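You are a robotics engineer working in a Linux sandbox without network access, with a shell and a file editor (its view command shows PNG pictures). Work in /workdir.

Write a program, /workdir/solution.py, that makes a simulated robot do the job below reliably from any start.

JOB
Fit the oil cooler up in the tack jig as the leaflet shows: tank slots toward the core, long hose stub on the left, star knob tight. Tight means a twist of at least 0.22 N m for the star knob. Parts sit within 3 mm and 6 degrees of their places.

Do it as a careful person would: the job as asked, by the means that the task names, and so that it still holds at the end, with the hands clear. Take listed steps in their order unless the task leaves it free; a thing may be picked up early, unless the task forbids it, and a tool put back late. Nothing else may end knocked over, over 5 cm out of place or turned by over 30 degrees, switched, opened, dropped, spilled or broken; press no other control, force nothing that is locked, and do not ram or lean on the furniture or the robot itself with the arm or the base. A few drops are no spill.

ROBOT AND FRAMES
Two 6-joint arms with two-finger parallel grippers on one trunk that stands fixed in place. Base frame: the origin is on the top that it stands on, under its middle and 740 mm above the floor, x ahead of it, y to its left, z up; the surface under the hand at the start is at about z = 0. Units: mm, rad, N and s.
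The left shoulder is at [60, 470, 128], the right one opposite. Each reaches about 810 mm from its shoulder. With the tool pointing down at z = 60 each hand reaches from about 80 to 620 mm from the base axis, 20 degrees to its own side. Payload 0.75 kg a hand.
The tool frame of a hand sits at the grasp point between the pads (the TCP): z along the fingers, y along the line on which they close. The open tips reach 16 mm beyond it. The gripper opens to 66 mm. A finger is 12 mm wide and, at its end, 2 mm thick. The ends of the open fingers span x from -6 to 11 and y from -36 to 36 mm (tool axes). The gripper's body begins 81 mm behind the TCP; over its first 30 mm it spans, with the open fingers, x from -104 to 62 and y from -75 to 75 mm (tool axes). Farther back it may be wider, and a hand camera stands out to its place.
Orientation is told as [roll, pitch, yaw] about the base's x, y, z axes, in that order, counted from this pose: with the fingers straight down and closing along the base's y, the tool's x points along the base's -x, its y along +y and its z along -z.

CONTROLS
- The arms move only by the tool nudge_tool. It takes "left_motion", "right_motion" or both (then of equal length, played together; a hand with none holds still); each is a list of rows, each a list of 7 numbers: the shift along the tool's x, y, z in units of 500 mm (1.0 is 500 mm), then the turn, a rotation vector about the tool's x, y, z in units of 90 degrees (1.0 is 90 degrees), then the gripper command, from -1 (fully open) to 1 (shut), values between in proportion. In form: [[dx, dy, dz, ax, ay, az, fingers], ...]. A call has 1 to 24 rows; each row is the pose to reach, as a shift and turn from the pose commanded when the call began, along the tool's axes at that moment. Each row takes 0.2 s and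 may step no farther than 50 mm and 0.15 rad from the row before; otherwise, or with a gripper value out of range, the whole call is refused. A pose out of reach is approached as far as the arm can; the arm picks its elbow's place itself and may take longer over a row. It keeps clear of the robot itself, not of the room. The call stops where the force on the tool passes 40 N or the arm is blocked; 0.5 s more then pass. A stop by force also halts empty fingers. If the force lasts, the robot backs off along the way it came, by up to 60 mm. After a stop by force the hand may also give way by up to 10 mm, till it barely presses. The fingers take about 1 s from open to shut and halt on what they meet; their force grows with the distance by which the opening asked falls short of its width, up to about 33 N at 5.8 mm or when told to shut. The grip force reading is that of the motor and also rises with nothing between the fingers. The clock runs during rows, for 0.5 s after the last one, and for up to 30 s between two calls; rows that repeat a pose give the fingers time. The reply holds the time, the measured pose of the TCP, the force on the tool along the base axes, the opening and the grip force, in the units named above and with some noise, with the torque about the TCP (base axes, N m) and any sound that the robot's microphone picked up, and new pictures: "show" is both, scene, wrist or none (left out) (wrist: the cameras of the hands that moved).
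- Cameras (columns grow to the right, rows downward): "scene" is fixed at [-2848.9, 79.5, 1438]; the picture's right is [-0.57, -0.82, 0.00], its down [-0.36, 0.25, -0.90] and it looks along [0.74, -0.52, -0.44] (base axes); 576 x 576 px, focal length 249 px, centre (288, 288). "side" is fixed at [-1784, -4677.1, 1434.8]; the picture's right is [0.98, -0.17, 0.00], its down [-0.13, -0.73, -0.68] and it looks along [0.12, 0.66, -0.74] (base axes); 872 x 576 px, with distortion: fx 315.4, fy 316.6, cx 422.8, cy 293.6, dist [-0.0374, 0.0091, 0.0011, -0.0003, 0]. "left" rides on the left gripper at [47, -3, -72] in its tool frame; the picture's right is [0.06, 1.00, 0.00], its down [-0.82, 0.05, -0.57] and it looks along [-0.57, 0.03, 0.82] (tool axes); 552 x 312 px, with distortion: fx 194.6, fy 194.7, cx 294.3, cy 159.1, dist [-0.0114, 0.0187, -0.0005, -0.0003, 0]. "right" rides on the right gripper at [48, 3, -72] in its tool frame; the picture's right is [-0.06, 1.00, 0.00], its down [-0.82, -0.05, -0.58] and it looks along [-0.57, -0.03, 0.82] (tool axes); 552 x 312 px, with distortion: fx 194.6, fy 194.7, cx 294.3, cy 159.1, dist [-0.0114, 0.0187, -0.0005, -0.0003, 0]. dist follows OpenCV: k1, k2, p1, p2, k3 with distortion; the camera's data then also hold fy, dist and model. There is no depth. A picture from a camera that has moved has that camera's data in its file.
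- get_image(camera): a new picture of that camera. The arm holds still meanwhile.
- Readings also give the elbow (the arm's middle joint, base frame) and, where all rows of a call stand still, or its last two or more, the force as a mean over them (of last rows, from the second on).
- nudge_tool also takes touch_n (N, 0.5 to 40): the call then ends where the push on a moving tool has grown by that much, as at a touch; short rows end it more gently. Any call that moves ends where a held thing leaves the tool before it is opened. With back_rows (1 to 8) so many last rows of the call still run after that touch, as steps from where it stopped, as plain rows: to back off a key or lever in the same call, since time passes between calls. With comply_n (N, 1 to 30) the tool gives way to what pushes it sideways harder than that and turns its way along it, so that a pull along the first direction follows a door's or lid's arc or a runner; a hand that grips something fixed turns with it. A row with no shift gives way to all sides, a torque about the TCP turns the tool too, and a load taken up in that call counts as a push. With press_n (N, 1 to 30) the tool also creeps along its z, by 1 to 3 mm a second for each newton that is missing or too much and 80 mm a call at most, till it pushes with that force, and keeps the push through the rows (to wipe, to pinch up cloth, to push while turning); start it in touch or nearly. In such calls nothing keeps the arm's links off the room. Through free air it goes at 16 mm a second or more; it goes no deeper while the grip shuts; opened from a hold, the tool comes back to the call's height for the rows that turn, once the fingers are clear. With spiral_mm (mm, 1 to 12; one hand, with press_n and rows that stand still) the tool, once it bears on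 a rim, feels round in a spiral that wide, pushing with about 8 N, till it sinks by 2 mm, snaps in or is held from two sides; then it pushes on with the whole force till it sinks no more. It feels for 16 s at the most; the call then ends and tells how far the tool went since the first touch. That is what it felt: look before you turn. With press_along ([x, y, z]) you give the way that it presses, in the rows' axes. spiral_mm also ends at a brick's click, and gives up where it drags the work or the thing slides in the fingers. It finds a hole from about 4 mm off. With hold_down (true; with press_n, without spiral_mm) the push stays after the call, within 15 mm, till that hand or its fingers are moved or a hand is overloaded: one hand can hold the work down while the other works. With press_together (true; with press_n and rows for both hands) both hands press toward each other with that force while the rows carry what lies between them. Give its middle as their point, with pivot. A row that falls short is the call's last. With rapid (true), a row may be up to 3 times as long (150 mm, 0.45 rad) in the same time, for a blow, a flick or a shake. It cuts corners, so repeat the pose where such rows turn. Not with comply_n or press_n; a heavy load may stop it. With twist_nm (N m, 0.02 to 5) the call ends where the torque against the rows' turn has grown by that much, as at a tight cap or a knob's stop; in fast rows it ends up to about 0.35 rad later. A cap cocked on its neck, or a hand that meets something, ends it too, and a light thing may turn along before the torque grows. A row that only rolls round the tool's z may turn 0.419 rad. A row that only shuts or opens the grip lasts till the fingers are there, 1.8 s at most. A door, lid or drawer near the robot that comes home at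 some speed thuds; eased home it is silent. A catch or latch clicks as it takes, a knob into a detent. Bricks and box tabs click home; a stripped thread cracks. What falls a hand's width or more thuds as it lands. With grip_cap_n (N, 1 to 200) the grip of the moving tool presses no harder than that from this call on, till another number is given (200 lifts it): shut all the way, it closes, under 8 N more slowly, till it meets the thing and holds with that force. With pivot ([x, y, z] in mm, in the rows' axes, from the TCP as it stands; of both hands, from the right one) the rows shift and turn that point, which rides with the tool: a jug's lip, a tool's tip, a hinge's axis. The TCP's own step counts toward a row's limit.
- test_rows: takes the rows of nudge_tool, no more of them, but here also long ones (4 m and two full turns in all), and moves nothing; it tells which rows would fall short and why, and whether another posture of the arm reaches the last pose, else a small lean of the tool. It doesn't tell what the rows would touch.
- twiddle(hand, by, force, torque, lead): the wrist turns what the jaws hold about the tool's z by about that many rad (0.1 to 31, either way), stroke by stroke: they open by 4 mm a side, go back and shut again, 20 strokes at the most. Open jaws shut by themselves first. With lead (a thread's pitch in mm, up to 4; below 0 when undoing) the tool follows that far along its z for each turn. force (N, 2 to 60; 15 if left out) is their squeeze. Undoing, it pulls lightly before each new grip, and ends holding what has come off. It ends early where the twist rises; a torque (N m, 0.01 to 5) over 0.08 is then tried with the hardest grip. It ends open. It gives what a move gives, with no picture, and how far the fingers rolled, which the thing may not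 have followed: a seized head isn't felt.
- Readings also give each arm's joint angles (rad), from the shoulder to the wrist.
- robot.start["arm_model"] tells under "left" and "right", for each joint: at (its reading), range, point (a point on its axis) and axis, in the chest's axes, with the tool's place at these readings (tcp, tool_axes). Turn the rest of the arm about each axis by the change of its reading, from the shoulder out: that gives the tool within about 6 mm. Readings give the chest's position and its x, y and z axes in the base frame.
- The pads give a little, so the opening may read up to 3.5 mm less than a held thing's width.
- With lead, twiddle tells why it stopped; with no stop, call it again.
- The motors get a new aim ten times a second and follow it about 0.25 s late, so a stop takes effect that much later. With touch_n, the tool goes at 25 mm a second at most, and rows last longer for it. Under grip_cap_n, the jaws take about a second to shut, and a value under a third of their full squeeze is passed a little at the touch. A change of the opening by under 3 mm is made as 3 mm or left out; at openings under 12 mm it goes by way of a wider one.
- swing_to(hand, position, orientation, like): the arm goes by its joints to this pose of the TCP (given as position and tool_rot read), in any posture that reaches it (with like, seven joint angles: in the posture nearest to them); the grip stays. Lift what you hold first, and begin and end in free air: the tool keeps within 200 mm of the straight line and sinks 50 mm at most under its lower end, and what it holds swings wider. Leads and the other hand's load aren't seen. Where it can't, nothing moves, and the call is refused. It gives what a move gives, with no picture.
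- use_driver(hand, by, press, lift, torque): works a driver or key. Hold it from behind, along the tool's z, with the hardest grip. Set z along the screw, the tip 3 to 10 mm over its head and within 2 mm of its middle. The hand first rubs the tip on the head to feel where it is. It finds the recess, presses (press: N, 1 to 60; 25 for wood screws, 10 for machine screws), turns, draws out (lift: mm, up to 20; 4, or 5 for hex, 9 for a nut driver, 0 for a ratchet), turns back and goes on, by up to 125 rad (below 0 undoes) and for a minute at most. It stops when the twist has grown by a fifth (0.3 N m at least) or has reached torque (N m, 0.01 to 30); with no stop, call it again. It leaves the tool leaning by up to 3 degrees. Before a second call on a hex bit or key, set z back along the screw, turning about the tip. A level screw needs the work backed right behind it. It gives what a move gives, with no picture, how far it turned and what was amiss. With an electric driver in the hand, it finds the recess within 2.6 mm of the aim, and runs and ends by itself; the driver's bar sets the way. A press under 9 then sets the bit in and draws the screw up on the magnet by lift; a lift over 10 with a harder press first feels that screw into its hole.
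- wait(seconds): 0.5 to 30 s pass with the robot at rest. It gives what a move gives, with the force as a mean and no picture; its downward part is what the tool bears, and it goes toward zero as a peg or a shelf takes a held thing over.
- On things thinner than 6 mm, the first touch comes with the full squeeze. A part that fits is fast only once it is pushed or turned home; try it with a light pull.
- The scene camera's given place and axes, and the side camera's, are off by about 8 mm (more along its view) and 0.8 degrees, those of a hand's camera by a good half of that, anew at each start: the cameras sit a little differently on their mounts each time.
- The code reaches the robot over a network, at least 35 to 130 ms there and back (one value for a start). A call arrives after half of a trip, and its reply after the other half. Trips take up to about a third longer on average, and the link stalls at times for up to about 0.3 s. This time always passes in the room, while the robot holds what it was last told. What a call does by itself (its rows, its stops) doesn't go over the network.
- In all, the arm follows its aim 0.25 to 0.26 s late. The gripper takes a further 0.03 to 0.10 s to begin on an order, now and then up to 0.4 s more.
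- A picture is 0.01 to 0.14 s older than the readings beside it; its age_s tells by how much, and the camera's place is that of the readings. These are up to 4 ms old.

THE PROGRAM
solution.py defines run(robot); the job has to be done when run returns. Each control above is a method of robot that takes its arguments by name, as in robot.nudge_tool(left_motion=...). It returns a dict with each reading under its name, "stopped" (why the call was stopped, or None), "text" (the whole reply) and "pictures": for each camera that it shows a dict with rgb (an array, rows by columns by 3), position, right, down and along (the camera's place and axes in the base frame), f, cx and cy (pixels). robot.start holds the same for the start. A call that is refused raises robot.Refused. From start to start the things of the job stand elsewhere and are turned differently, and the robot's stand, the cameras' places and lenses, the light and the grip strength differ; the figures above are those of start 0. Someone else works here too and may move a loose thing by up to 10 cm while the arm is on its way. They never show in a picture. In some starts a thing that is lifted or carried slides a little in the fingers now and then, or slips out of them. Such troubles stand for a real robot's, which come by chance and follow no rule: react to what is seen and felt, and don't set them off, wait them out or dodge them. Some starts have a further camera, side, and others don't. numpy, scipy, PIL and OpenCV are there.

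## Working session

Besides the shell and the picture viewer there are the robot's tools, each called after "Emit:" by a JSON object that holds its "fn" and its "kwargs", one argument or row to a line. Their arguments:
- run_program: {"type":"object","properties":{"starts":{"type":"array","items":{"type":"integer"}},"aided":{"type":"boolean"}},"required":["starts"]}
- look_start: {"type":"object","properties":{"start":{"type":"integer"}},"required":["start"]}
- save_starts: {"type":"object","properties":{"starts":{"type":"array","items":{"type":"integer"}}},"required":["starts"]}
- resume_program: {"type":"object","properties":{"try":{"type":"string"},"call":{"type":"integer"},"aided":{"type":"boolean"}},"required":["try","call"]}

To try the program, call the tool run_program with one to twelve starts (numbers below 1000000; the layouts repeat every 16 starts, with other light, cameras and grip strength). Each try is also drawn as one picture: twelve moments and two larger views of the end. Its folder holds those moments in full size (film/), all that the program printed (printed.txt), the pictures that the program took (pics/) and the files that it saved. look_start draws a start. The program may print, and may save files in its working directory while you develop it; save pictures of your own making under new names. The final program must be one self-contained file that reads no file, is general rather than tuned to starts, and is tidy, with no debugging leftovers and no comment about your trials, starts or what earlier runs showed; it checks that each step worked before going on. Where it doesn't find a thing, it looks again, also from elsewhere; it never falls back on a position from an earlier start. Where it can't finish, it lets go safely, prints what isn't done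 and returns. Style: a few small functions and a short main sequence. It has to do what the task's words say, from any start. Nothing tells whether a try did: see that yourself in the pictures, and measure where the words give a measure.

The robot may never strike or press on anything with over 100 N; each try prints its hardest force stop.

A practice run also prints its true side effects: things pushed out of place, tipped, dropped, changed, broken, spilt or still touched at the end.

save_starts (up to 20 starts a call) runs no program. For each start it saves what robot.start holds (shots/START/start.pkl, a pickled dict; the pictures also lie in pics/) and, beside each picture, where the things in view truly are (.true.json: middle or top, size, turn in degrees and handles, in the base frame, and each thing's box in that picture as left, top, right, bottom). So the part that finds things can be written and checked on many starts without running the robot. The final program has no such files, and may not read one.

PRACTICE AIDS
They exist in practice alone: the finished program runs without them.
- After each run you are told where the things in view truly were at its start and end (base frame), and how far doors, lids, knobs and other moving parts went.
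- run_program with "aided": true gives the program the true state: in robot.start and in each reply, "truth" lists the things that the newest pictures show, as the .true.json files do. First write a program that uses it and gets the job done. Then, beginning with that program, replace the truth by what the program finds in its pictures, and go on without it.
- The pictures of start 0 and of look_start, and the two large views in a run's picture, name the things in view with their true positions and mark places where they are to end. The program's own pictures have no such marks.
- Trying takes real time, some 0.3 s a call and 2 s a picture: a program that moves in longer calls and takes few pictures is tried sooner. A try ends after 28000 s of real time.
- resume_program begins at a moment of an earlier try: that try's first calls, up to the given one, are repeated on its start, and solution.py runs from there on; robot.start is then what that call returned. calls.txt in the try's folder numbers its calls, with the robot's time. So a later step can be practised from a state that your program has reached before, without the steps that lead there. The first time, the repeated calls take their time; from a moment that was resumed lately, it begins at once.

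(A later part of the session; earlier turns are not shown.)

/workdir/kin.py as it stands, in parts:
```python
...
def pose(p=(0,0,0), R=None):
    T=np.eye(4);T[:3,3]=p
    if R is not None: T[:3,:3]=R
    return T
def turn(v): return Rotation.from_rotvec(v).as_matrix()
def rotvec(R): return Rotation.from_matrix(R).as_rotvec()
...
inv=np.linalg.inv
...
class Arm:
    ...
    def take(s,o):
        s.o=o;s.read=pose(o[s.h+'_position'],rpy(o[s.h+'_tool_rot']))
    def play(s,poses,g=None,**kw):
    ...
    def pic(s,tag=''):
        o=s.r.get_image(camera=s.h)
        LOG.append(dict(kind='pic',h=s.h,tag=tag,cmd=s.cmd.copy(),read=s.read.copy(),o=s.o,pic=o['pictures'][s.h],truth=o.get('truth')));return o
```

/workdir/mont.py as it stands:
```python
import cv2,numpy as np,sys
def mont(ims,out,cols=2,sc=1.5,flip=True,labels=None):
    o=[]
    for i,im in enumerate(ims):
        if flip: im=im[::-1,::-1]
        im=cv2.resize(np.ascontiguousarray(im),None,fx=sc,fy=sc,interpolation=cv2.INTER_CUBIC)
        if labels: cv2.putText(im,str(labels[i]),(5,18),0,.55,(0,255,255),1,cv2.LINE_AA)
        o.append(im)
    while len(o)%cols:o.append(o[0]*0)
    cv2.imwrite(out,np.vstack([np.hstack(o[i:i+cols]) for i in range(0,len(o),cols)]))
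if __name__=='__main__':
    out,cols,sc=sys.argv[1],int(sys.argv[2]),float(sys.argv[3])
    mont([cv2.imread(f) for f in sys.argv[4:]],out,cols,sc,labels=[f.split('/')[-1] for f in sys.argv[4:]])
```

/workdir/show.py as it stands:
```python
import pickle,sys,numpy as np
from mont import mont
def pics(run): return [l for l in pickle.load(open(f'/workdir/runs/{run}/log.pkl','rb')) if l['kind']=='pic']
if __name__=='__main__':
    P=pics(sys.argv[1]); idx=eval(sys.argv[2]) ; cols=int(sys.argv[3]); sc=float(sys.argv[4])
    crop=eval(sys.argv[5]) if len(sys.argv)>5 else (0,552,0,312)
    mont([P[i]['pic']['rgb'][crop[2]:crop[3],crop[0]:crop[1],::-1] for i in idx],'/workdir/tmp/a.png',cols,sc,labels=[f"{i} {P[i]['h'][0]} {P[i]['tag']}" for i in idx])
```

View /workdir/tmp/a1.png

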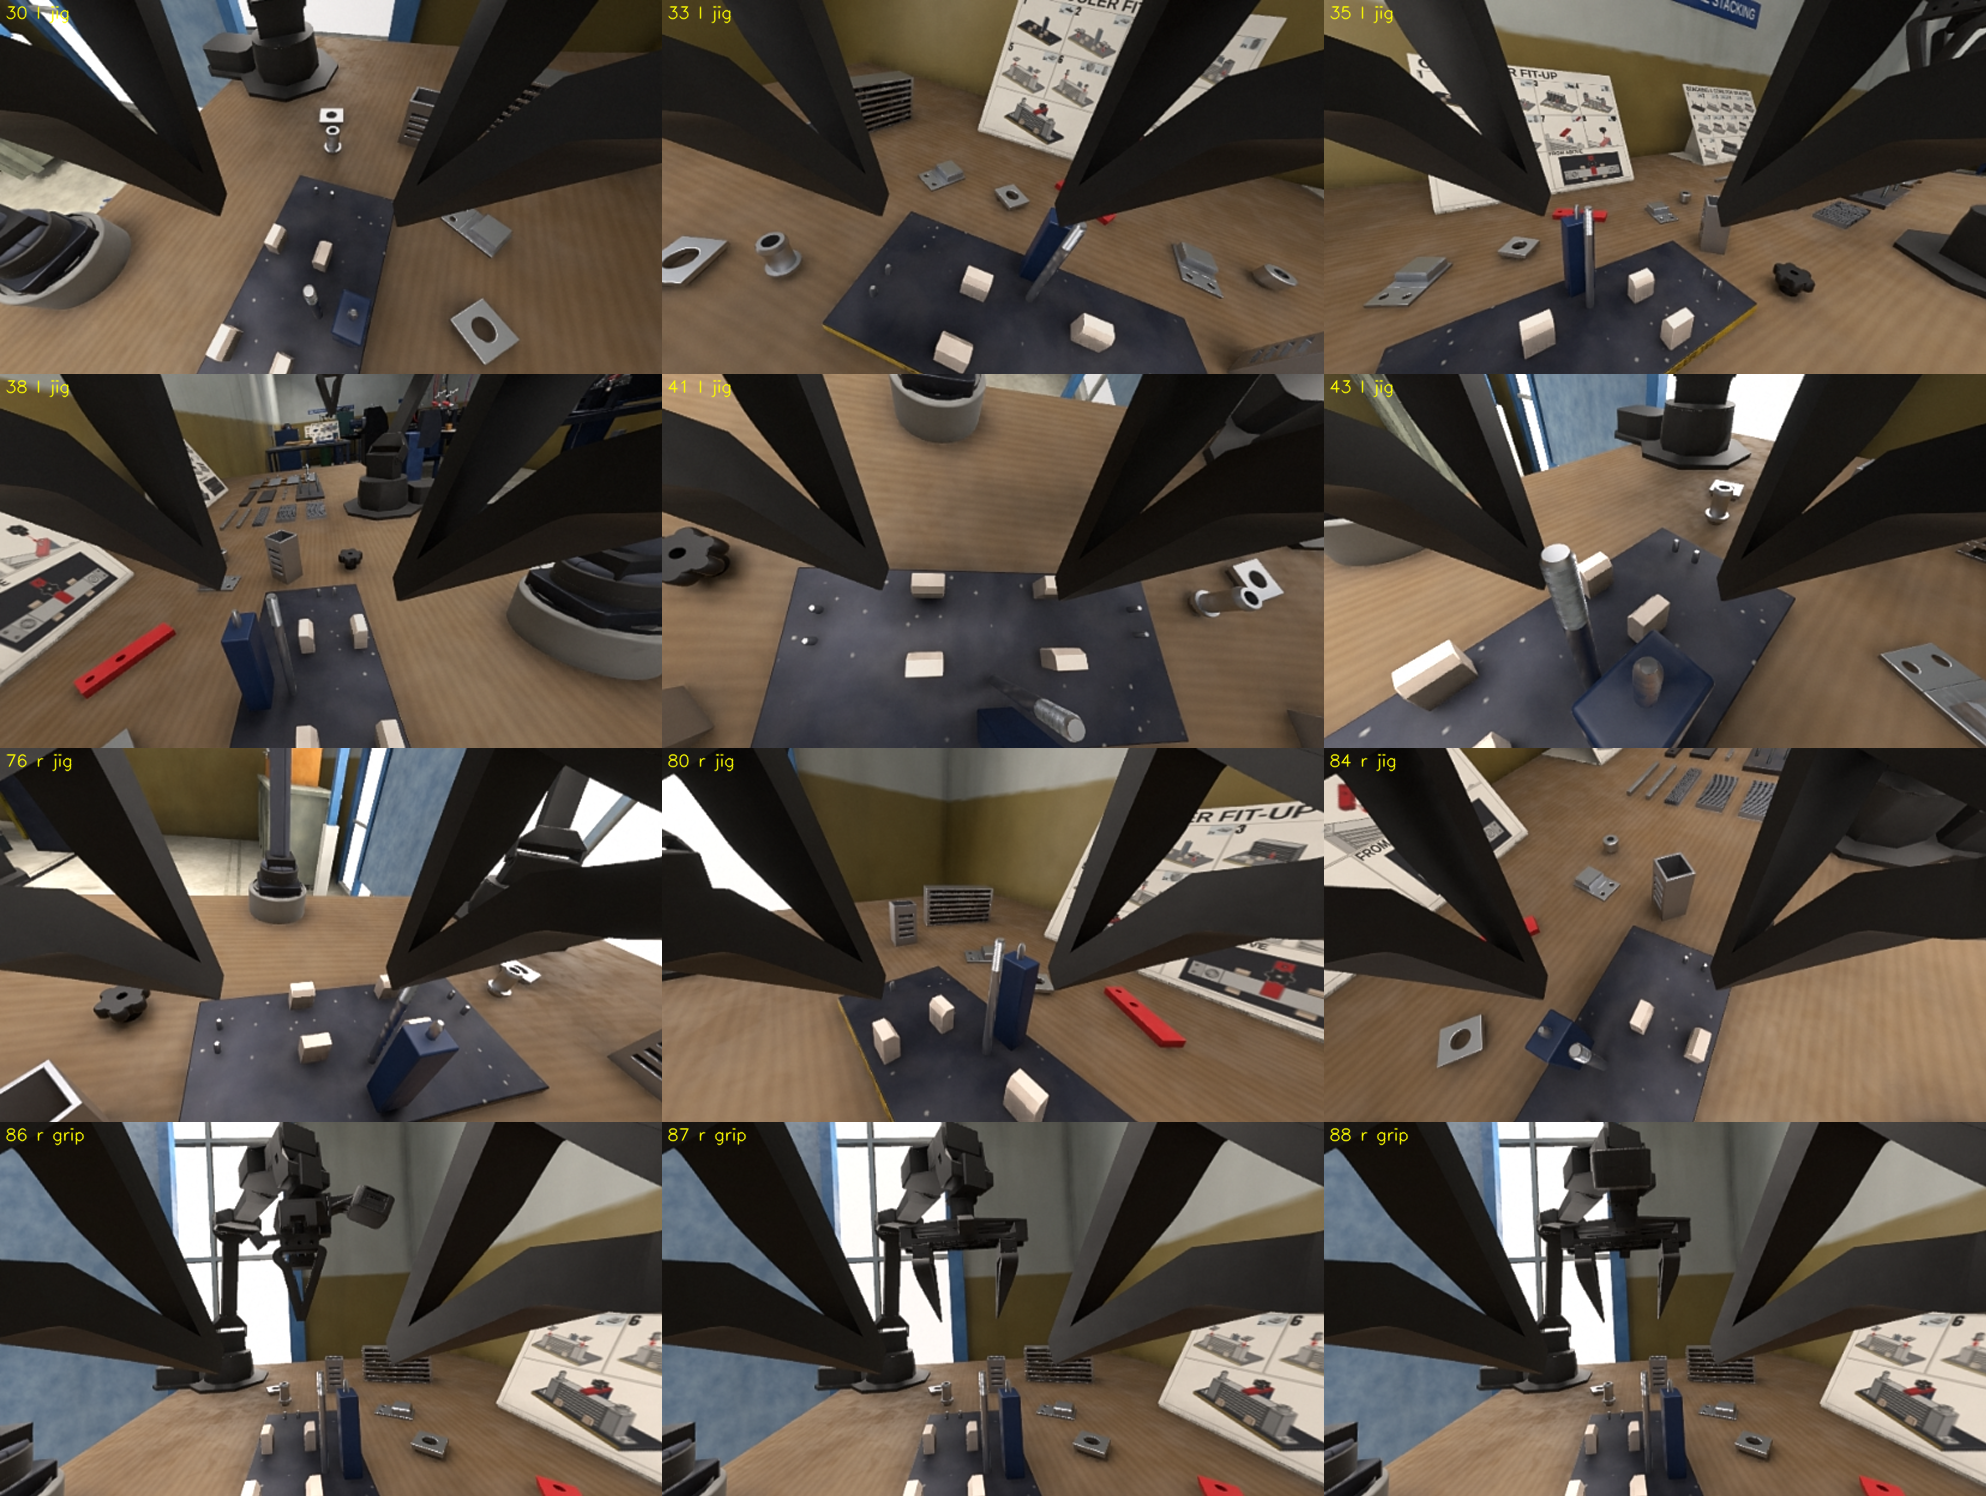

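View /workdir/tmp/a.png

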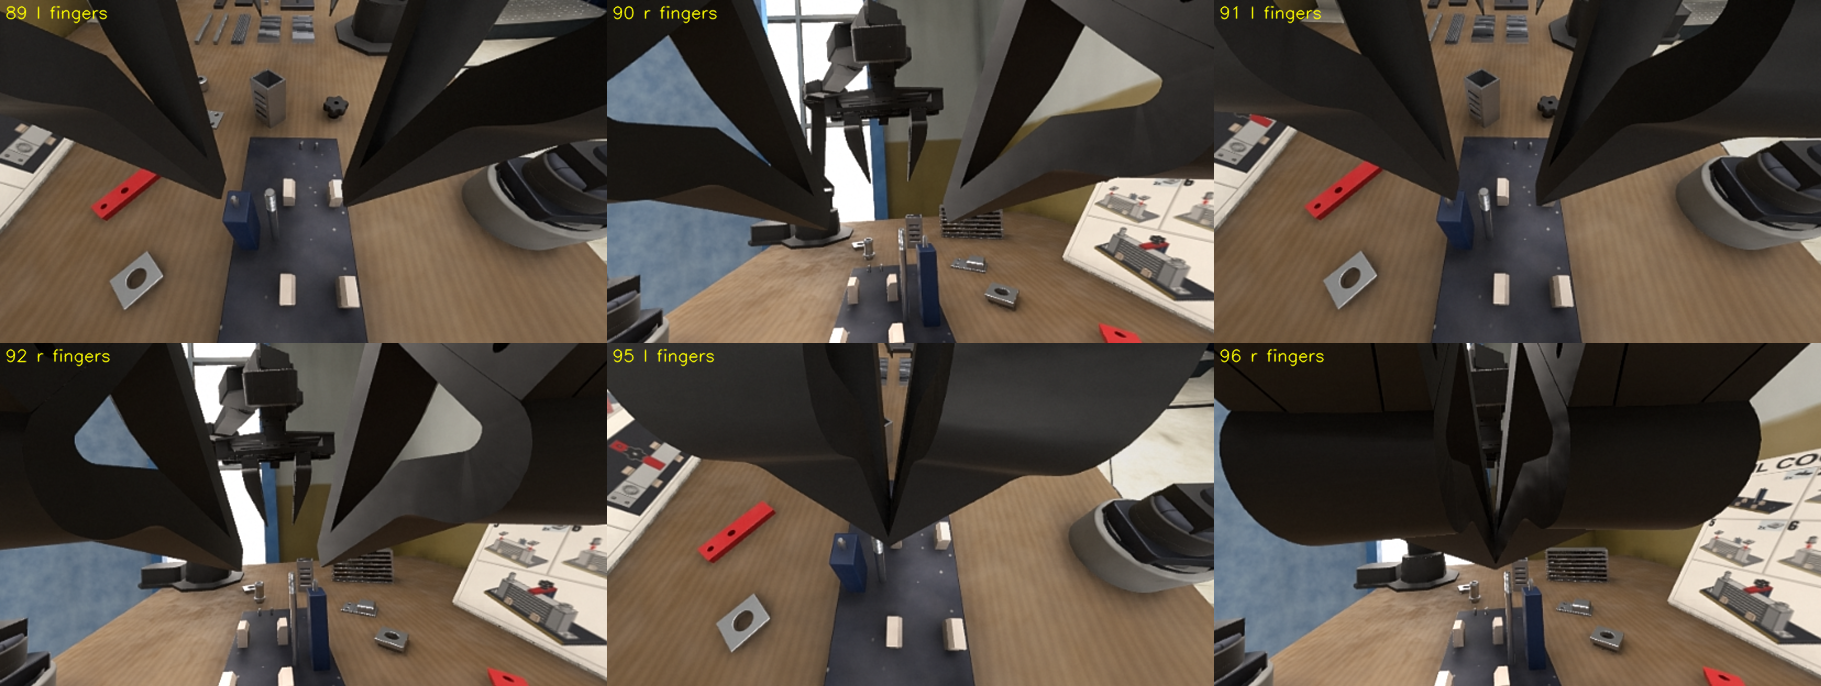

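```bash
cd /workdir; cat > vis.py <<'EOF'
import numpy as np, cv2
from scipy.spatial import ConvexHull
from kin import *
def apply(T,P): return P@T[:3,:3].T+T[:3,3]
class Shape:
    def __init__(s): s.lines=[];s.rings=[];s.solids=[];s.rods=[]
    def line(s,a,b,w=1): s.lines.append((np.array(a,float),np.array(b,float),w));return s
    def loop(s,P,w=1):
        for a,b in zip(P,np.roll(P,-1,0)): s.line(a,b,w)
        return s
    def solid(s,P): s.solids.append(np.unique(ConvexHull(P).equations.round(6),axis=0));return s
    def ring(s,x,y,z,r,w=1,a0=0,a1=2*np.pi): s.rings.append((x,y,z,r,w,a0,a1));return s
    def prism(s,A,B,top=1,bottom=1,side=1,solid=True):
        if top:s.loop(B,top)
        if bottom:s.loop(A,bottom)
        if side:
            for a,b in zip(A,B):s.line(a,b,side)
        return s.solid(np.vstack([A,B])) if solid else s
    def rod(s,x,y,z0,z1,r,w=1,solid=True,r1=None):
        if w:s.rods.append((x,y,z0,z1,r,w))
        return s.solid(np.vstack([circle(x,y,z0,r),circle(x,y,z1,r1 or r)])) if solid else s
    def samples(s,eye,step=2.,like=None):
        P=[];D=[];W=[];counts=[];it=iter(like) if like else None
        L=list(s.lines)
        for x,y,z0,z1,r,w in s.rods:
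            v=eye[:2]-[x,y];d=max(np.hypot(*v),r*1.01);a=np.arctan2(v[1],v[0]);b=np.arccos(r/d)
            for t in(a-b,a+b): L.append((np.array([x+r*np.cos(t),y+r*np.sin(t),z0]),np.array([x+r*np.cos(t),y+r*np.sin(t),z1]),w))
        for a,b,w in L:
            l=np.linalg.norm(b-a);n=next(it) if it else max(1,int(l/step));counts.append(n)
            t=(np.arange(n)+.5)/n;P.append(a+t[:,None]*(b-a));D.append(np.tile((b-a)/l,(n,1)));W.append(np.full(n,w))
        for x,y,z,r,w,a0,a1 in s.rings:
            n=next(it) if it else max(int(10*(a1-a0)/6.28),int(r*(a1-a0)/step));counts.append(n)
            t=a0+(np.arange(n)+.5)/n*(a1-a0);c,sn=np.cos(t),np.sin(t)
            P.append(np.c_[x+r*c,y+r*sn,z+0*t]);D.append(np.c_[-sn,c,0*t]);W.append(np.full(n,w))
        return np.vstack(P),np.vstack(D),np.concatenate(W),counts
    def hides(s,eye,P,slack=.25):
        hid=np.zeros(len(P),bool);V=P-eye
        for E in s.solids:
            a=E[:,:3]@eye+E[:,3]+slack;b=V@E[:,:3].T
            t=-a/np.where(np.abs(b)<1e-9,1e-9,b)
            hid|=np.where(b<0,t,0).max(1)<np.minimum(np.where(b>=0,t,1).min(1),1)
        return hid
def rect(x0,x1,y0,y1,z): return np.array([[x0,y0,z],[x1,y0,z],[x1,y1,z],[x0,y1,z]],float)
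def circle(x,y,z,r,n=12):
    t=np.arange(n)*2*np.pi/n;return np.c_[x+r*np.cos(t),y+r*np.sin(t),z+0*t]
class View:
    def __init__(s,pic,lin=False):
        s.rgb=pic['rgb'];s.img=pic['rgb'].astype(np.float32)
        if lin: s.img=255*(s.img/255)**2.2
        s.f=np.array([pic['f'],pic.get('fy',pic['f'])]);s.c=np.array([pic['cx'],pic['cy']])-.5*CEN;s.k=pic['dist']
        s.given=pose(pic['position'],Rotation.from_matrix(np.array([pic['right'],pic['down'],pic['along']]).T).as_matrix())
        s.free=np.ones(s.rgb.shape[:2],bool)
    def project(s,P):
        z=np.maximum(P[...,2],1.);x=P[...,0]/z;y=P[...,1]/z;r=np.minimum(x*x+y*y,6);k1,k2,p1,p2=s.k[:4];g=1+k1*r+k2*r*r
        return np.stack([x*g+2*p1*x*y+p2*(r+2*x*x),y*g+p1*(r+2*y*y)+2*p2*x*y],-1)*s.f+s.c
    def rays(s,uv):
        K=np.array([[s.f[0],0,s.c[0]],[0,s.f[1],s.c[1]],[0,0,1]])
        n=cv2.undistortPoints(np.array(uv,float).reshape(-1,1,2),K,np.array(s.k)).reshape(-1,2);return np.c_[n,np.ones(len(n))]
    def inside(s,uv,m=3):
        h,w=s.free.shape;ok=(uv[...,0]>m)&(uv[...,0]<w-1-m)&(uv[...,1]>m)&(uv[...,1]<h-1-m)
        return ok&s.free[np.clip(uv[...,1]+.5,0,h-1).astype(int),np.clip(uv[...,0]+.5,0,w-1).astype(int)]
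    def edges(s,uv,n,r):
        o=np.arange(-r-1,r+1.01,.5);t=np.c_[-n[:,1],n[:,0]];prof=0
        for k in(-1.,0,1.):
            g=(uv[:,None]+k*t[:,None]+o[None,:,None]*n[:,None]).astype(np.float32)
            prof=prof+cv2.remap(s.img,g[...,0],g[...,1],cv2.INTER_CUBIC,borderMode=cv2.BORDER_REPLICATE)/3
        d=prof[:,2:]-prof[:,:-2];m=np.linalg.norm(d,axis=2);o=o[2:-2]
        a,b,c=m[:,:-2],m[:,1:-1],m[:,2:]
        sc=np.where((b>=a)&(b>c),b,0)*np.exp(-.5*(o/(.7*r))**2);i=sc.argmax(1);j=np.arange(len(i))
        a,b,c=a[j,i],b[j,i],c[j,i]
        off=o[i]+.25*(a-c)/np.minimum(a-2*b+c,-1e-6)
        return np.where(sc[j,i]>0,off,0),np.where(sc[j,i]>0,b,0),d[j,i+1].sum(1)
CEN=1
def seen(view,shape,T,step=2.):
    eye=inv(T)[:3,3];P,D,W,counts=shape.samples(eye,step)
    Q=apply(T,P);uv=view.project(Q);t=view.project(Q+.1*D@T[:3,:3].T)-uv;l=np.linalg.norm(t,axis=1)+1e-9
    n=np.c_[t[:,1],-t[:,0]]/l[:,None]
    ok=view.inside(uv)&(Q[:,2]>15);i=np.flatnonzero(ok);ok[i]=~shape.hides(eye,P[i])
    return P,uv,n,W*np.minimum(1,l*10*step/2),ok,counts
def expm(x): return pose(x[:3],turn(x[3:]))
def logm(T): return np.r_[T[:3,3],rotvec(T[:3,:3])]
def jac(view,T,P,n):
    Q=apply(T,P);nf=n*view.f/Q[:,2:]
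    g=np.c_[nf,-(nf*Q[:,:2]).sum(1)/Q[:,2]]@T[:3,:3]
    return np.c_[g,np.cross(P,g)]
def fit(view,shape,T,sig,ranges=(8,6,4,3,2,2),step=2.):
    T0=T.copy();L=np.diag(1/np.array(sig)**2)
    for r in ranges:
        P,uv,n,W,ok,_=seen(view,shape,T,step);P,uv,n,W=P[ok],uv[ok],n[ok],W[ok]
        if len(P)<8: return T,0,None
        off,m,_=view.edges(uv,n,r);tgt=uv+off[:,None]*n;w0=W*m*m/(m*m+100)
        for it in range(4):
            e=((tgt-view.project(apply(T,P)))*n).sum(1);w=w0/(1+(e/(.25*r))**2)**2;J=jac(view,T,P,n)
            H=J.T@(J*w[:,None])+L
            T=T@expm(np.linalg.solve(H,J.T@(w*e)-L@logm(inv(T0)@T)))
    return T,w.sum()/W.sum(),H
def draw(view,items,sc=3,box=None,step=1.):
    im=cv2.resize(view.rgb[...,::-1].copy(),None,fx=sc,fy=sc,interpolation=cv2.INTER_CUBIC)
    for k,(shape,T) in enumerate(items):
        P,uv,n,W,ok,_=seen(view,shape,T,step)
        for u in (uv[ok]+.5)*sc-.5: cv2.circle(im,(int(u[0]*16),int(u[1]*16)),10,[(0,255,0),(255,0,255),(255,255,0),(0,255,255)][k%4],-1,cv2.LINE_8,4)
    if box is not None: im=im[box[2]*sc:box[3]*sc,box[0]*sc:box[1]*sc]
    return im
EOF
cat > m1.py <<'EOF'
from vis import *
from show import *
from mont import mont
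P=pics('007_start3')
J=[p for p in P if p['tag']=='jig']
# rough finger masks from the median of open-finger pictures
masks={}
for h in('left','right'):
    S=np.array([p['pic']['rgb'].max(2) for p in P if p['h']==h and p['tag']!='fingers']).astype(float)
    C=np.array([p['pic']['rgb'][...,0].astype(float)-p['pic']['rgb'][...,2] for p in P if p['h']==h and p['tag']!='fingers'])
    m=(np.percentile(C,80,axis=0)<25)&(np.percentile(S,80,axis=0)<95)
    m=cv2.morphologyEx(m.astype(np.uint8),cv2.MORPH_OPEN,np.ones((3,3)))
    masks[h]=cv2.dilate(m,np.ones((9,9)))==0
pickle.dump(masks,open('tmp/masks.pkl','wb'))
def jig(z=10):
    s=Shape();s.prism(rect(203.5,338.5,-105,205,0),rect(203.5,338.5,-105,205,z),side=0)
    return s
ims=[]
for p in J[:12]:
    v=View(p['pic']);v.free=masks[p['h']]
    im=draw(v,[(jig(),inv(v.given))],1,step=4);im[~v.free]//=2;ims.append(im)
mont(ims,'tmp/a.png',3,1)
EOF
python3 m1.py
```

```text
(no output)
```

View /workdir/tmp/a.png

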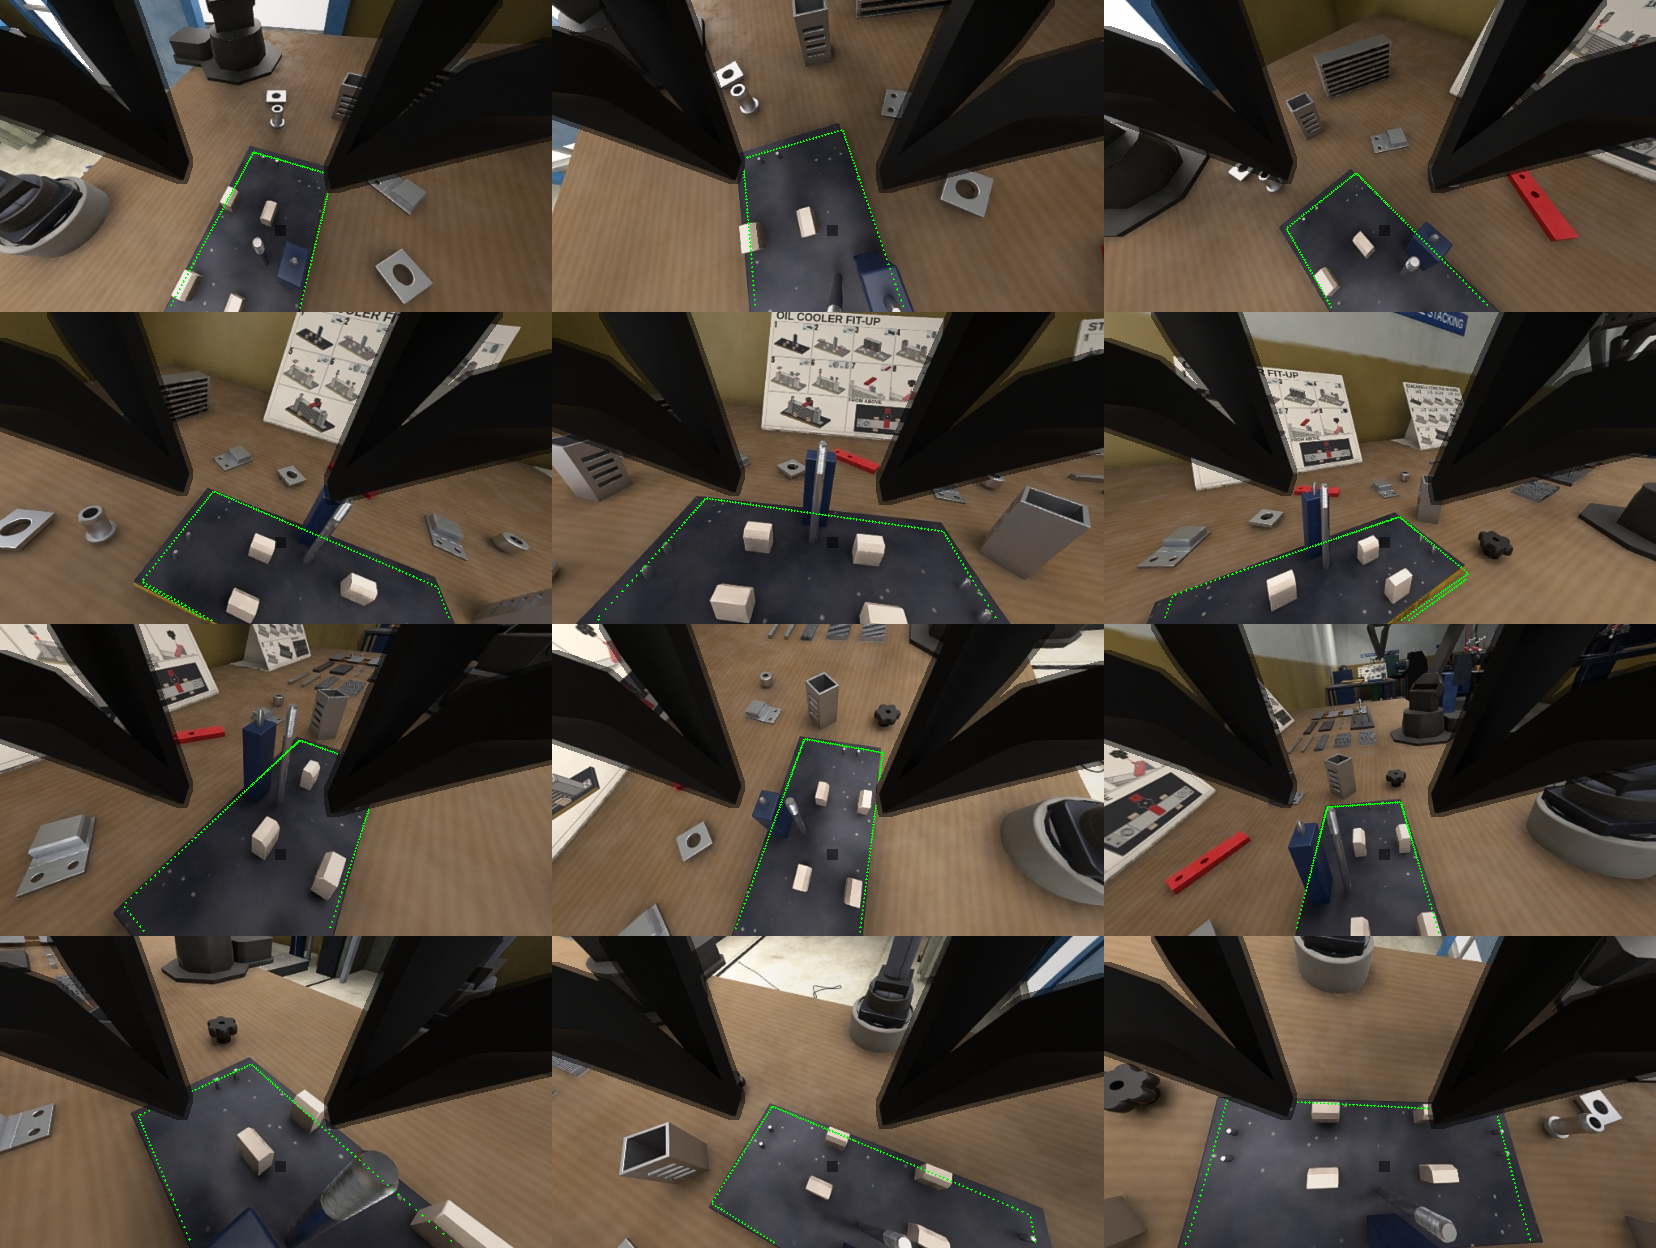

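```bash
cd /workdir; cat > m2.py <<'EOF'
from vis import *
from show import *
from mont import mont
P=pics('007_start3');masks=pickle.load(open('tmp/masks.pkl','rb'))
J=[p for p in P if p['tag']=='jig']
def jig(z=12):
    s=Shape();s.prism(rect(-67.5,67.5,-155,155,0),rect(-67.5,67.5,-155,155,z),side=0)
    return s
W=pose([271,50,0]);V=[]
for p in J:
    v=View(p['pic']);v.free=masks[p['h']]
    T0=inv(v.given)@W
    T,q,H=fit(v,jig(),T0,[8,8,8,.05,.05,.05],(20,14,10,6,4,3,2))
    print(p['h'],round(q,2),logm(inv(T0)@T).round(3));V.append((v,T,q))
pickle.dump([T for v,T,q in V],open('tmp/jigT.pkl','wb'))
out=[]
for z in(12,26,38,98,122):
    X,Y=np.meshgrid(np.arange(80,-80,-.25*2),np.arange(165,-165,-.25*2),indexing='ij');G=np.stack([X,Y,0*X+z],-1)
    S=[]
    for v,T,q in V:
        if q<.5:continue
        uv=v.project(apply(T,G)).astype(np.float32);im=cv2.remap(v.img,uv[...,0],uv[...,1],cv2.INTER_LINEAR);im[~v.inside(uv)]=np.nan;S.append(im)
    im=np.nan_to_num(np.nanmedian(S,0))[...,::-1].astype(np.uint8).copy()
    for x in range(-80,80,20):cv2.putText(im,str(x),(0,int((80-x)*2)),0,.35,(0,255,255));cv2.line(im,(20,int((80-x)*2)),(30,int((80-x)*2)),(0,255,255))
    for y in range(-160,160,20):cv2.putText(im,str(y),(int((165-y)*2),10),0,.35,(0,255,255));cv2.line(im,(int((165-y)*2),0),(int((165-y)*2),20),(0,255,255))
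    out.append(im)
mont(out,'tmp/a.png',2,1.4,False)
EOF
python3 m2.py 2>/dev/null
```

```text
left 0.78 [-1.4100e+00  3.1190e+00  1.0532e+01  7.0000e-03  1.5000e-02  2.6000e-02]
left 0.7 [-0.425  3.291  8.899  0.014  0.014  0.019]
left 0.81 [-4.880e-01  4.195e+00  9.635e+00  1.000e-02  7.000e-03  2.800e-02]
left 0.63 [ 0.27   8.46   4.531 -0.032 -0.042  0.01 ]
left 0.86 [-2.402e+00  3.165e+00  9.357e+00 -5.000e-03  7.000e-03  3.600e-02]
left 0.76 [-2.020e-01  4.192e+00  5.829e+00 -8.000e-03  5.000e-03  4.000e-02]
left 0.75 [ 3.350e-01  4.115e+00  7.331e+00 -1.000e-03  1.300e-02  2.700e-02]
left 0.83 [ 1.2440e+00  3.0150e+00  1.0416e+01 -2.0000e-03  2.0000e-03  2.9000e-02]
left 0.72 [-2.480e+00  5.094e+00  6.650e+00 -3.000e-03  2.000e-02  2.100e-02]
left 0.51 [ 0.183  3.226  2.601 -0.064  0.023  0.016]
left 0.83 [-2.4320e+00  2.5780e+00  1.0582e+01 -6.0000e-03  1.7000e-02  2.9000e-02]
left 0.87 [-2.1130e+00  1.2120e+00  1.0897e+01 -1.7000e-02  1.0000e-02  3.2000e-02]
left 0.79 [ 2.220e-01  2.350e-01  1.019e+01 -2.000e-03  1.000e-02  3.000e-02]
left 0.7 [ 1.6450e+00 -3.5300e-01  1.0052e+01  8.0000e-03  1.2000e-02  2.6000e-02]
right 0.89 [-2.085 -1.774 -1.327 -0.008  0.04   0.022]
right 0.77 [-2.321 -0.587  0.889 -0.005  0.005  0.038]
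right 0.6 [ 0.167 -4.136  4.474  0.027  0.016  0.028]
right 0.61 [-5.809 -7.508  2.468  0.102  0.175  0.023]
right 0.6 [ -4.629 -11.729   3.853   0.042   0.037   0.014]
right 0.75 [ -9.295 -11.986  -3.54   -0.013   0.044   0.02 ]
right 0.64 [-5.1600e-01  1.4300e-01 -2.3187e+01 -2.2000e-02 -1.1700e-01  6.0000e-03]
right 0.45 [ -4.484  -9.542 -10.369  -0.06    0.192  -0.02 ]
right 0.87 [-1.1945e+01 -4.9150e+00 -5.5530e+00  2.0000e-03  5.6000e-02  2.4000e-02]
right 0.37 [-4.601  4.846 20.728  0.124  0.161 -0.023]
right 0.8 [-9.277  4.517  2.423  0.014  0.036  0.035]
right 0.79 [-5.905  3.555  0.814  0.     0.032  0.032]
```

View /workdir/tmp/a.png

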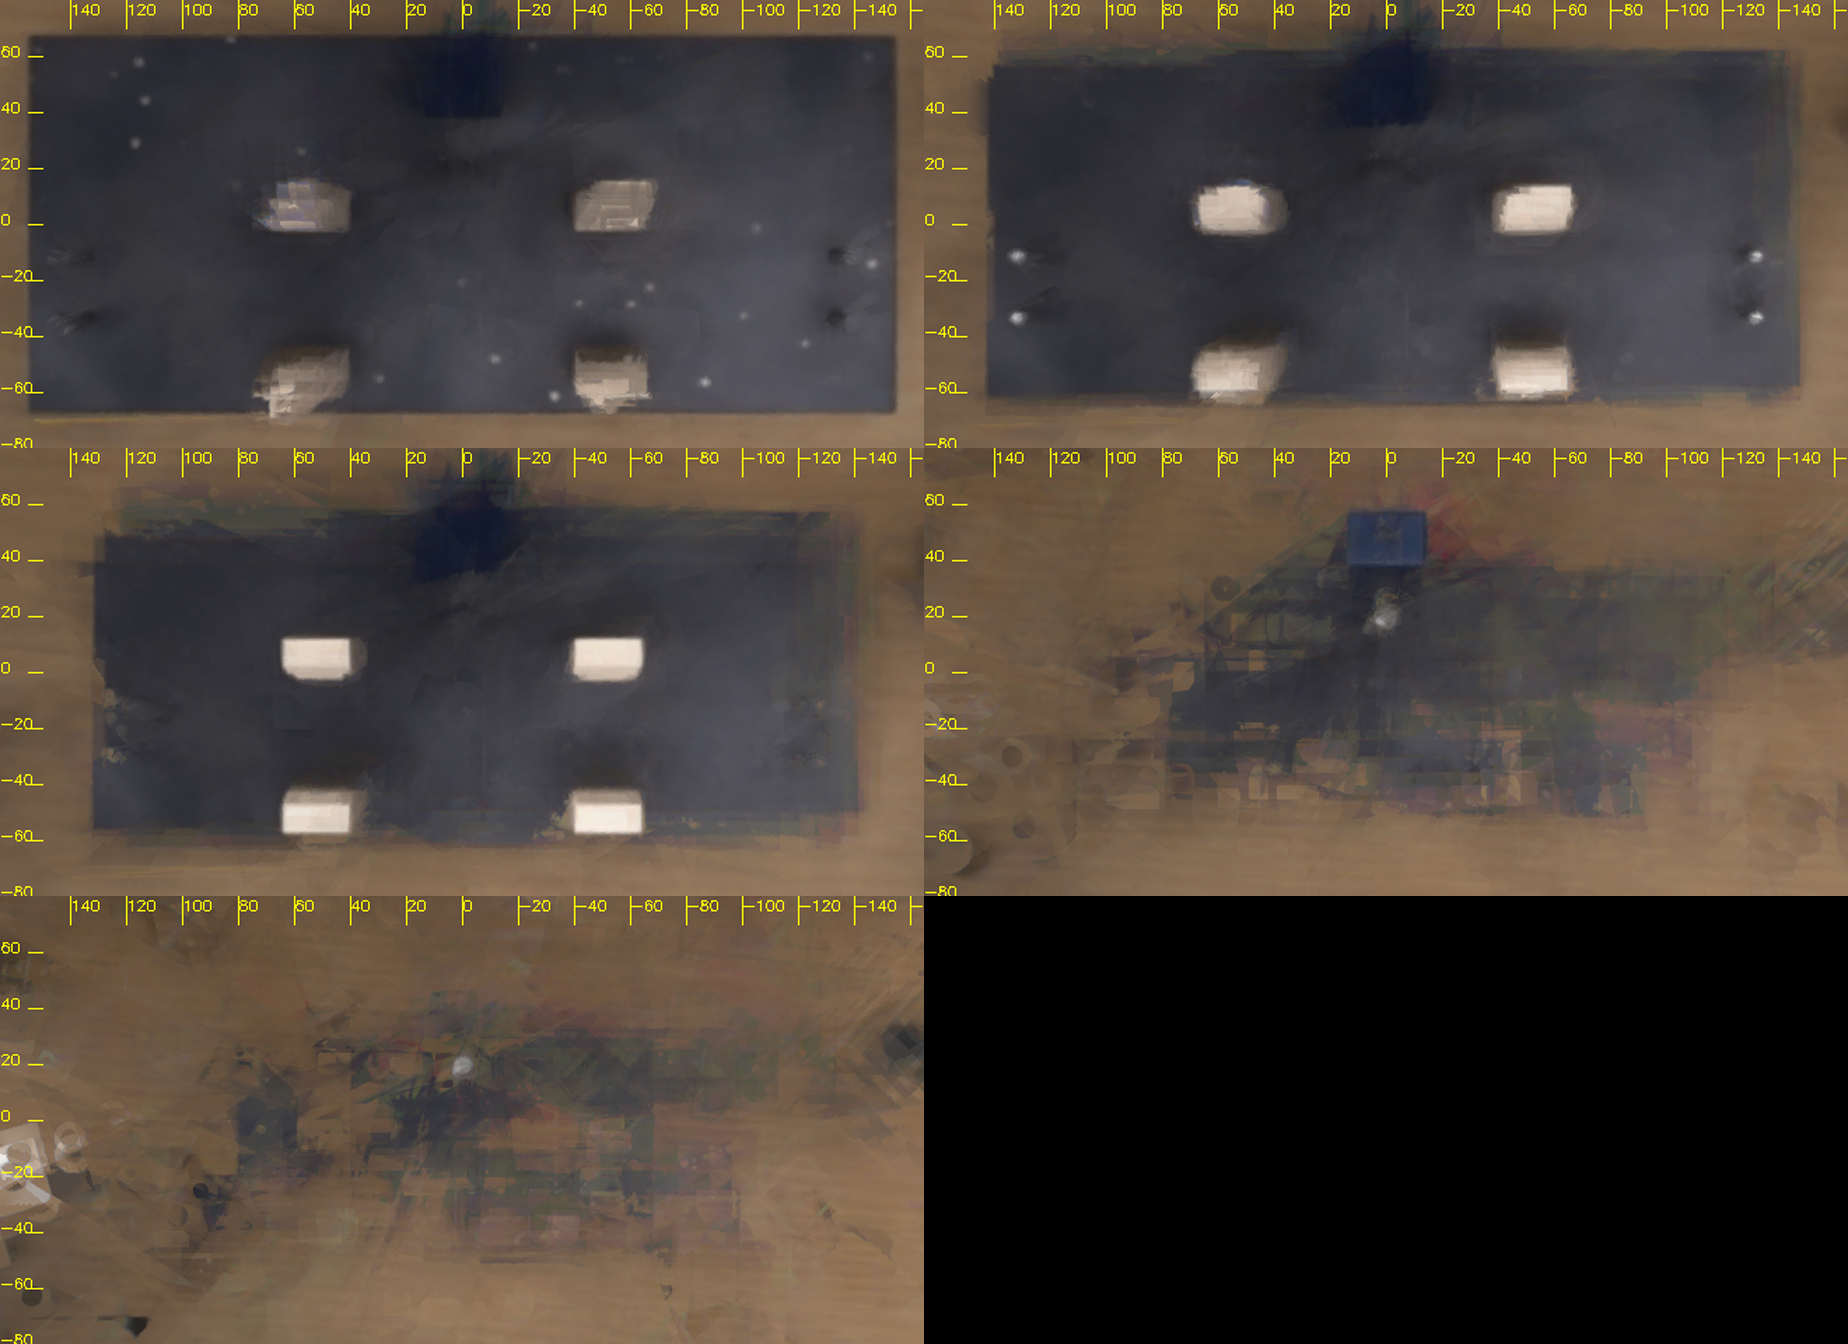

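```bash
cd /workdir; cat > ba.py <<'EOF'
from vis import *
def ba(build,par,fixed,views,Ts,sig,ranges=(4,3,2,2,1.5,1.5),step=1.,psig=2.,bias=False):
    par=dict(par);names=[k for k in par if k not in fixed];p0=dict(par);Ts=[T.copy() for T in Ts];T0=[T.copy() for T in Ts]
    L=np.diag(1/np.array(sig)**2);m=len(names);B=0
    for r in ranges:
        S=build(par);Sd=[build({**par,k:par[k]+.01}) for k in names];obs=[]
        for v,T in zip(views,Ts):
            P,uv,n,W,ok,c=seen(v,S,T,step);eye=inv(T)[:3,3]
            dP=np.stack([(s.samples(eye,step,c)[0]-P)[ok]/.01 for s in Sd],-1)
            P,uv,n,W=P[ok],uv[ok],n[ok],W[ok];off,mg,sg=v.edges(uv,n,r)
            obs.append([P,dP,n,uv+off[:,None]*n,W*mg*mg/(mg*mg+100),np.sign(sg)*bias])
        for it in range(4):
            N=m+1+6*len(Ts);H=np.zeros((N,N));g=np.zeros(N);rs=[]
            H[:m,:m]=np.eye(m)/psig**2;g[:m]=[(p0[k]-par[k])/psig**2 for k in names];H[m,m]=1
            for i,(v,T,(P,dP,n,tgt,w0,sg)) in enumerate(zip(views,Ts,obs)):
                e=((tgt-v.project(apply(T,P)))*n).sum(1)+B*sg;w=w0/(1+(e/(.25*r))**2)**2*4;J=jac(v,T,P,n)
                J=np.c_[np.einsum('ni,nik->nk',J[:,:3],dP),-sg,J];ix=np.r_[:m+1,m+1+6*i:m+7+6*i]
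                H[np.ix_(ix,ix)]+=J.T@(J*w[:,None]);g[ix]+=J.T@(w*e);k=ix[-6:]
                H[np.ix_(k,k)]+=L;g[k]-=L@logm(inv(T0[i])@T);rs.append(w.sum()/4/w0.sum())
            x=np.linalg.solve(H,g);B+=x[m]
            for j,k in enumerate(names):par[k]+=x[j]
            for i in range(len(Ts)):Ts[i]=Ts[i]@expm(x[m+1+6*i:m+7+6*i]);obs[i][0]=obs[i][0]+obs[i][1]@x[:m]
    sd=np.sqrt(np.diag(inv(H)))
    print(' '.join(f'{k}={par[k]:.2f}({sd[j]:.2f})' for j,k in enumerate(names)),'bias %.2f'%B);print(np.round(rs,2))
    return par,Ts
EOF
cat > m3.py <<'EOF'
import vis,sys
from ba import *
from show import *
from mont import mont
P=pics('007_start3');masks=pickle.load(open('tmp/masks.pkl','rb'))
J=[p for p in P if p['tag']=='jig']
def jig(p):
    globals().update(p)
    s=Shape();s.prism(rect(xf,xb,-155,155,0),rect(xf,xb,-155,155,zp),side=0)
    for a in(1,-1):
        for b in(1,-1):
            prof=[(bi,zp),(bo,zp),(bo,bz),(bc,bz),(bi,bzc)]
            s.prism(np.array([[a*x,b*by0,z] for x,z in prof]),np.array([[a*x,b*by1,z] for x,z in prof]))
            s.rod(a*px,b*py,zp,pz0,pr).ring(a*px,b*py,pz1,pr1)
    s.prism(rect(qx0,qx1,-qy,qy,zp),rect(qx0,qx1,-qy,qy,qz))
    s.rod(sx,0,zp,98,sr).rod(sx,0,98,sz0,sr2).ring(sx,0,sz,sr1)
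    s.rod(tx,0,qz,tz0,tr).ring(tx,0,tz,tr1)
    return s
par=dict(xf=-45,xb=90,zp=12,bi=20.5,bo=34.5,bz=38,bc=25,bzc=30,by0=40,by1=64,px=11,py=132,pz0=23,pr=2.5,pz1=26,pr1=1.5,qx0=60,qx1=80,qy=14,qz=98,sx=42,sr=4,sr2=4,sz0=120,sz=122,sr1=3,tx=72,tz0=109,tr=3,tz=112,tr1=2)
W=pose([248.5,50,0])
for cen,lin in((0,0),(1,0),(1,1)):
  vis.CEN=cen;V=[];Ts=[]
  for p in J:
    v=View(p['pic'],lin);v.free=masks[p['h']]
    T0=inv(v.given)@W@expm(np.array([-1,3,9,0,.01,.028] if p['h']=='left' else [-5,0,0,0,.035,.028]))
    T,q,H=fit(v,jig(par),T0,[4,4,4,.01,.01,.01],(14,10,6,4,3,2));V.append(v);Ts.append(T)
  pp,Ts=ba(jig,par,['xf'][:0],V,Ts,[8,8,8,.05,.05,.05],bias=True)
  if cen==1 and not lin:
    pickle.dump(Ts,open('tmp/jigT.pkl','wb'))
    mont([draw(V[i],[(jig(pp),Ts[i])],3,(100,450,0,200)) for i in(3,5,13,20)],'tmp/a.png',2,.9)
EOF
time python3 m3.py
```

```text
xf=-44.84(0.03) xb=90.02(0.03) zp=10.53(0.21) bi=20.70(0.02) bo=34.51(0.02) bz=36.78(0.21) bc=24.68(0.02) bzc=30.93(0.21) by0=40.26(0.02) by1=64.00(0.03) px=10.98(0.05) py=132.95(0.08) pz0=22.71(1.97) pr=2.96(0.05) pz1=23.05(0.24) pr1=1.59(0.05) qx0=60.58(0.04) qx1=79.85(0.05) qy=13.67(0.02) qz=96.62(0.22) sx=42.04(0.04) sr=3.96(0.02) sr2=4.01(0.02) sz0=120.39(1.96) sz=121.14(0.22) sr1=2.99(0.02) tx=70.19(0.06) tz0=109.02(2.00) tr=3.00(0.03) tz=111.08(0.24) tr1=1.60(0.05) bias 0.07
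[0.69 0.64 0.8  0.71 0.69 0.64 0.63 0.68 0.68 0.69 0.71 0.7  0.77 0.62
 0.78 0.74 0.59 0.61 0.67 0.45 0.58 0.47 0.46 0.76 0.76 0.68]
xf=-44.87(0.03) xb=90.06(0.03) zp=10.69(0.21) bi=20.70(0.02) bo=34.49(0.02) bz=37.00(0.21) bc=24.68(0.02) bzc=31.15(0.21) by0=40.24(0.02) by1=63.95(0.03) px=11.00(0.04) py=132.89(0.08) pz0=22.69(1.96) pr=3.02(0.05) pz1=23.27(0.24) pr1=1.58(0.05) qx0=60.54(0.04) qx1=79.83(0.04) qy=13.66(0.02) qz=96.86(0.21) sx=42.07(0.04) sr=3.98(0.02) sr2=4.01(0.02) sz0=120.39(1.97) sz=121.42(0.22) sr1=2.98(0.02) tx=70.14(0.06) tz0=109.00(2.00) tr=2.99(0.03) tz=111.29(0.24) tr1=1.62(0.04) bias 0.08
[0.68 0.64 0.8  0.72 0.69 0.64 0.63 0.68 0.67 0.69 0.71 0.7  0.76 0.63
 0.77 0.74 0.6  0.62 0.67 0.67 0.58 0.33 0.47 0.66 0.75 0.68]
xf=-44.80(0.03) xb=90.05(0.04) zp=10.94(0.24) bi=20.70(0.02) bo=34.43(0.03) bz=37.33(0.24) bc=24.59(0.02) bzc=31.42(0.24) by0=40.24(0.02) by1=63.90(0.03) px=11.02(0.05) py=132.88(0.08) pz0=23.02(1.90) pr=1.41(0.06) pz1=23.57(0.26) pr1=1.53(0.05) qx0=60.53(0.05) qx1=79.75(0.05) qy=13.78(0.03) qz=97.27(0.24) sx=42.04(0.05) sr=3.88(0.03) sr2=4.01(0.02) sz0=120.31(1.97) sz=121.80(0.25) sr1=2.95(0.02) tx=71.37(0.08) tz0=109.01(1.99) tr=1.76(0.06) tz=111.33(0.29) tr1=1.78(0.07) bias -0.04
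[0.73 0.66 0.82 0.75 0.67 0.65 0.64 0.67 0.71 0.73 0.75 0.72 0.8  0.61
 0.8  0.78 0.62 0.69 0.69 0.67 0.6  0.52 0.54 0.78 0.75 0.69]
real	2m21.931s
user	2m28.871s
sys	0m1.113s
```

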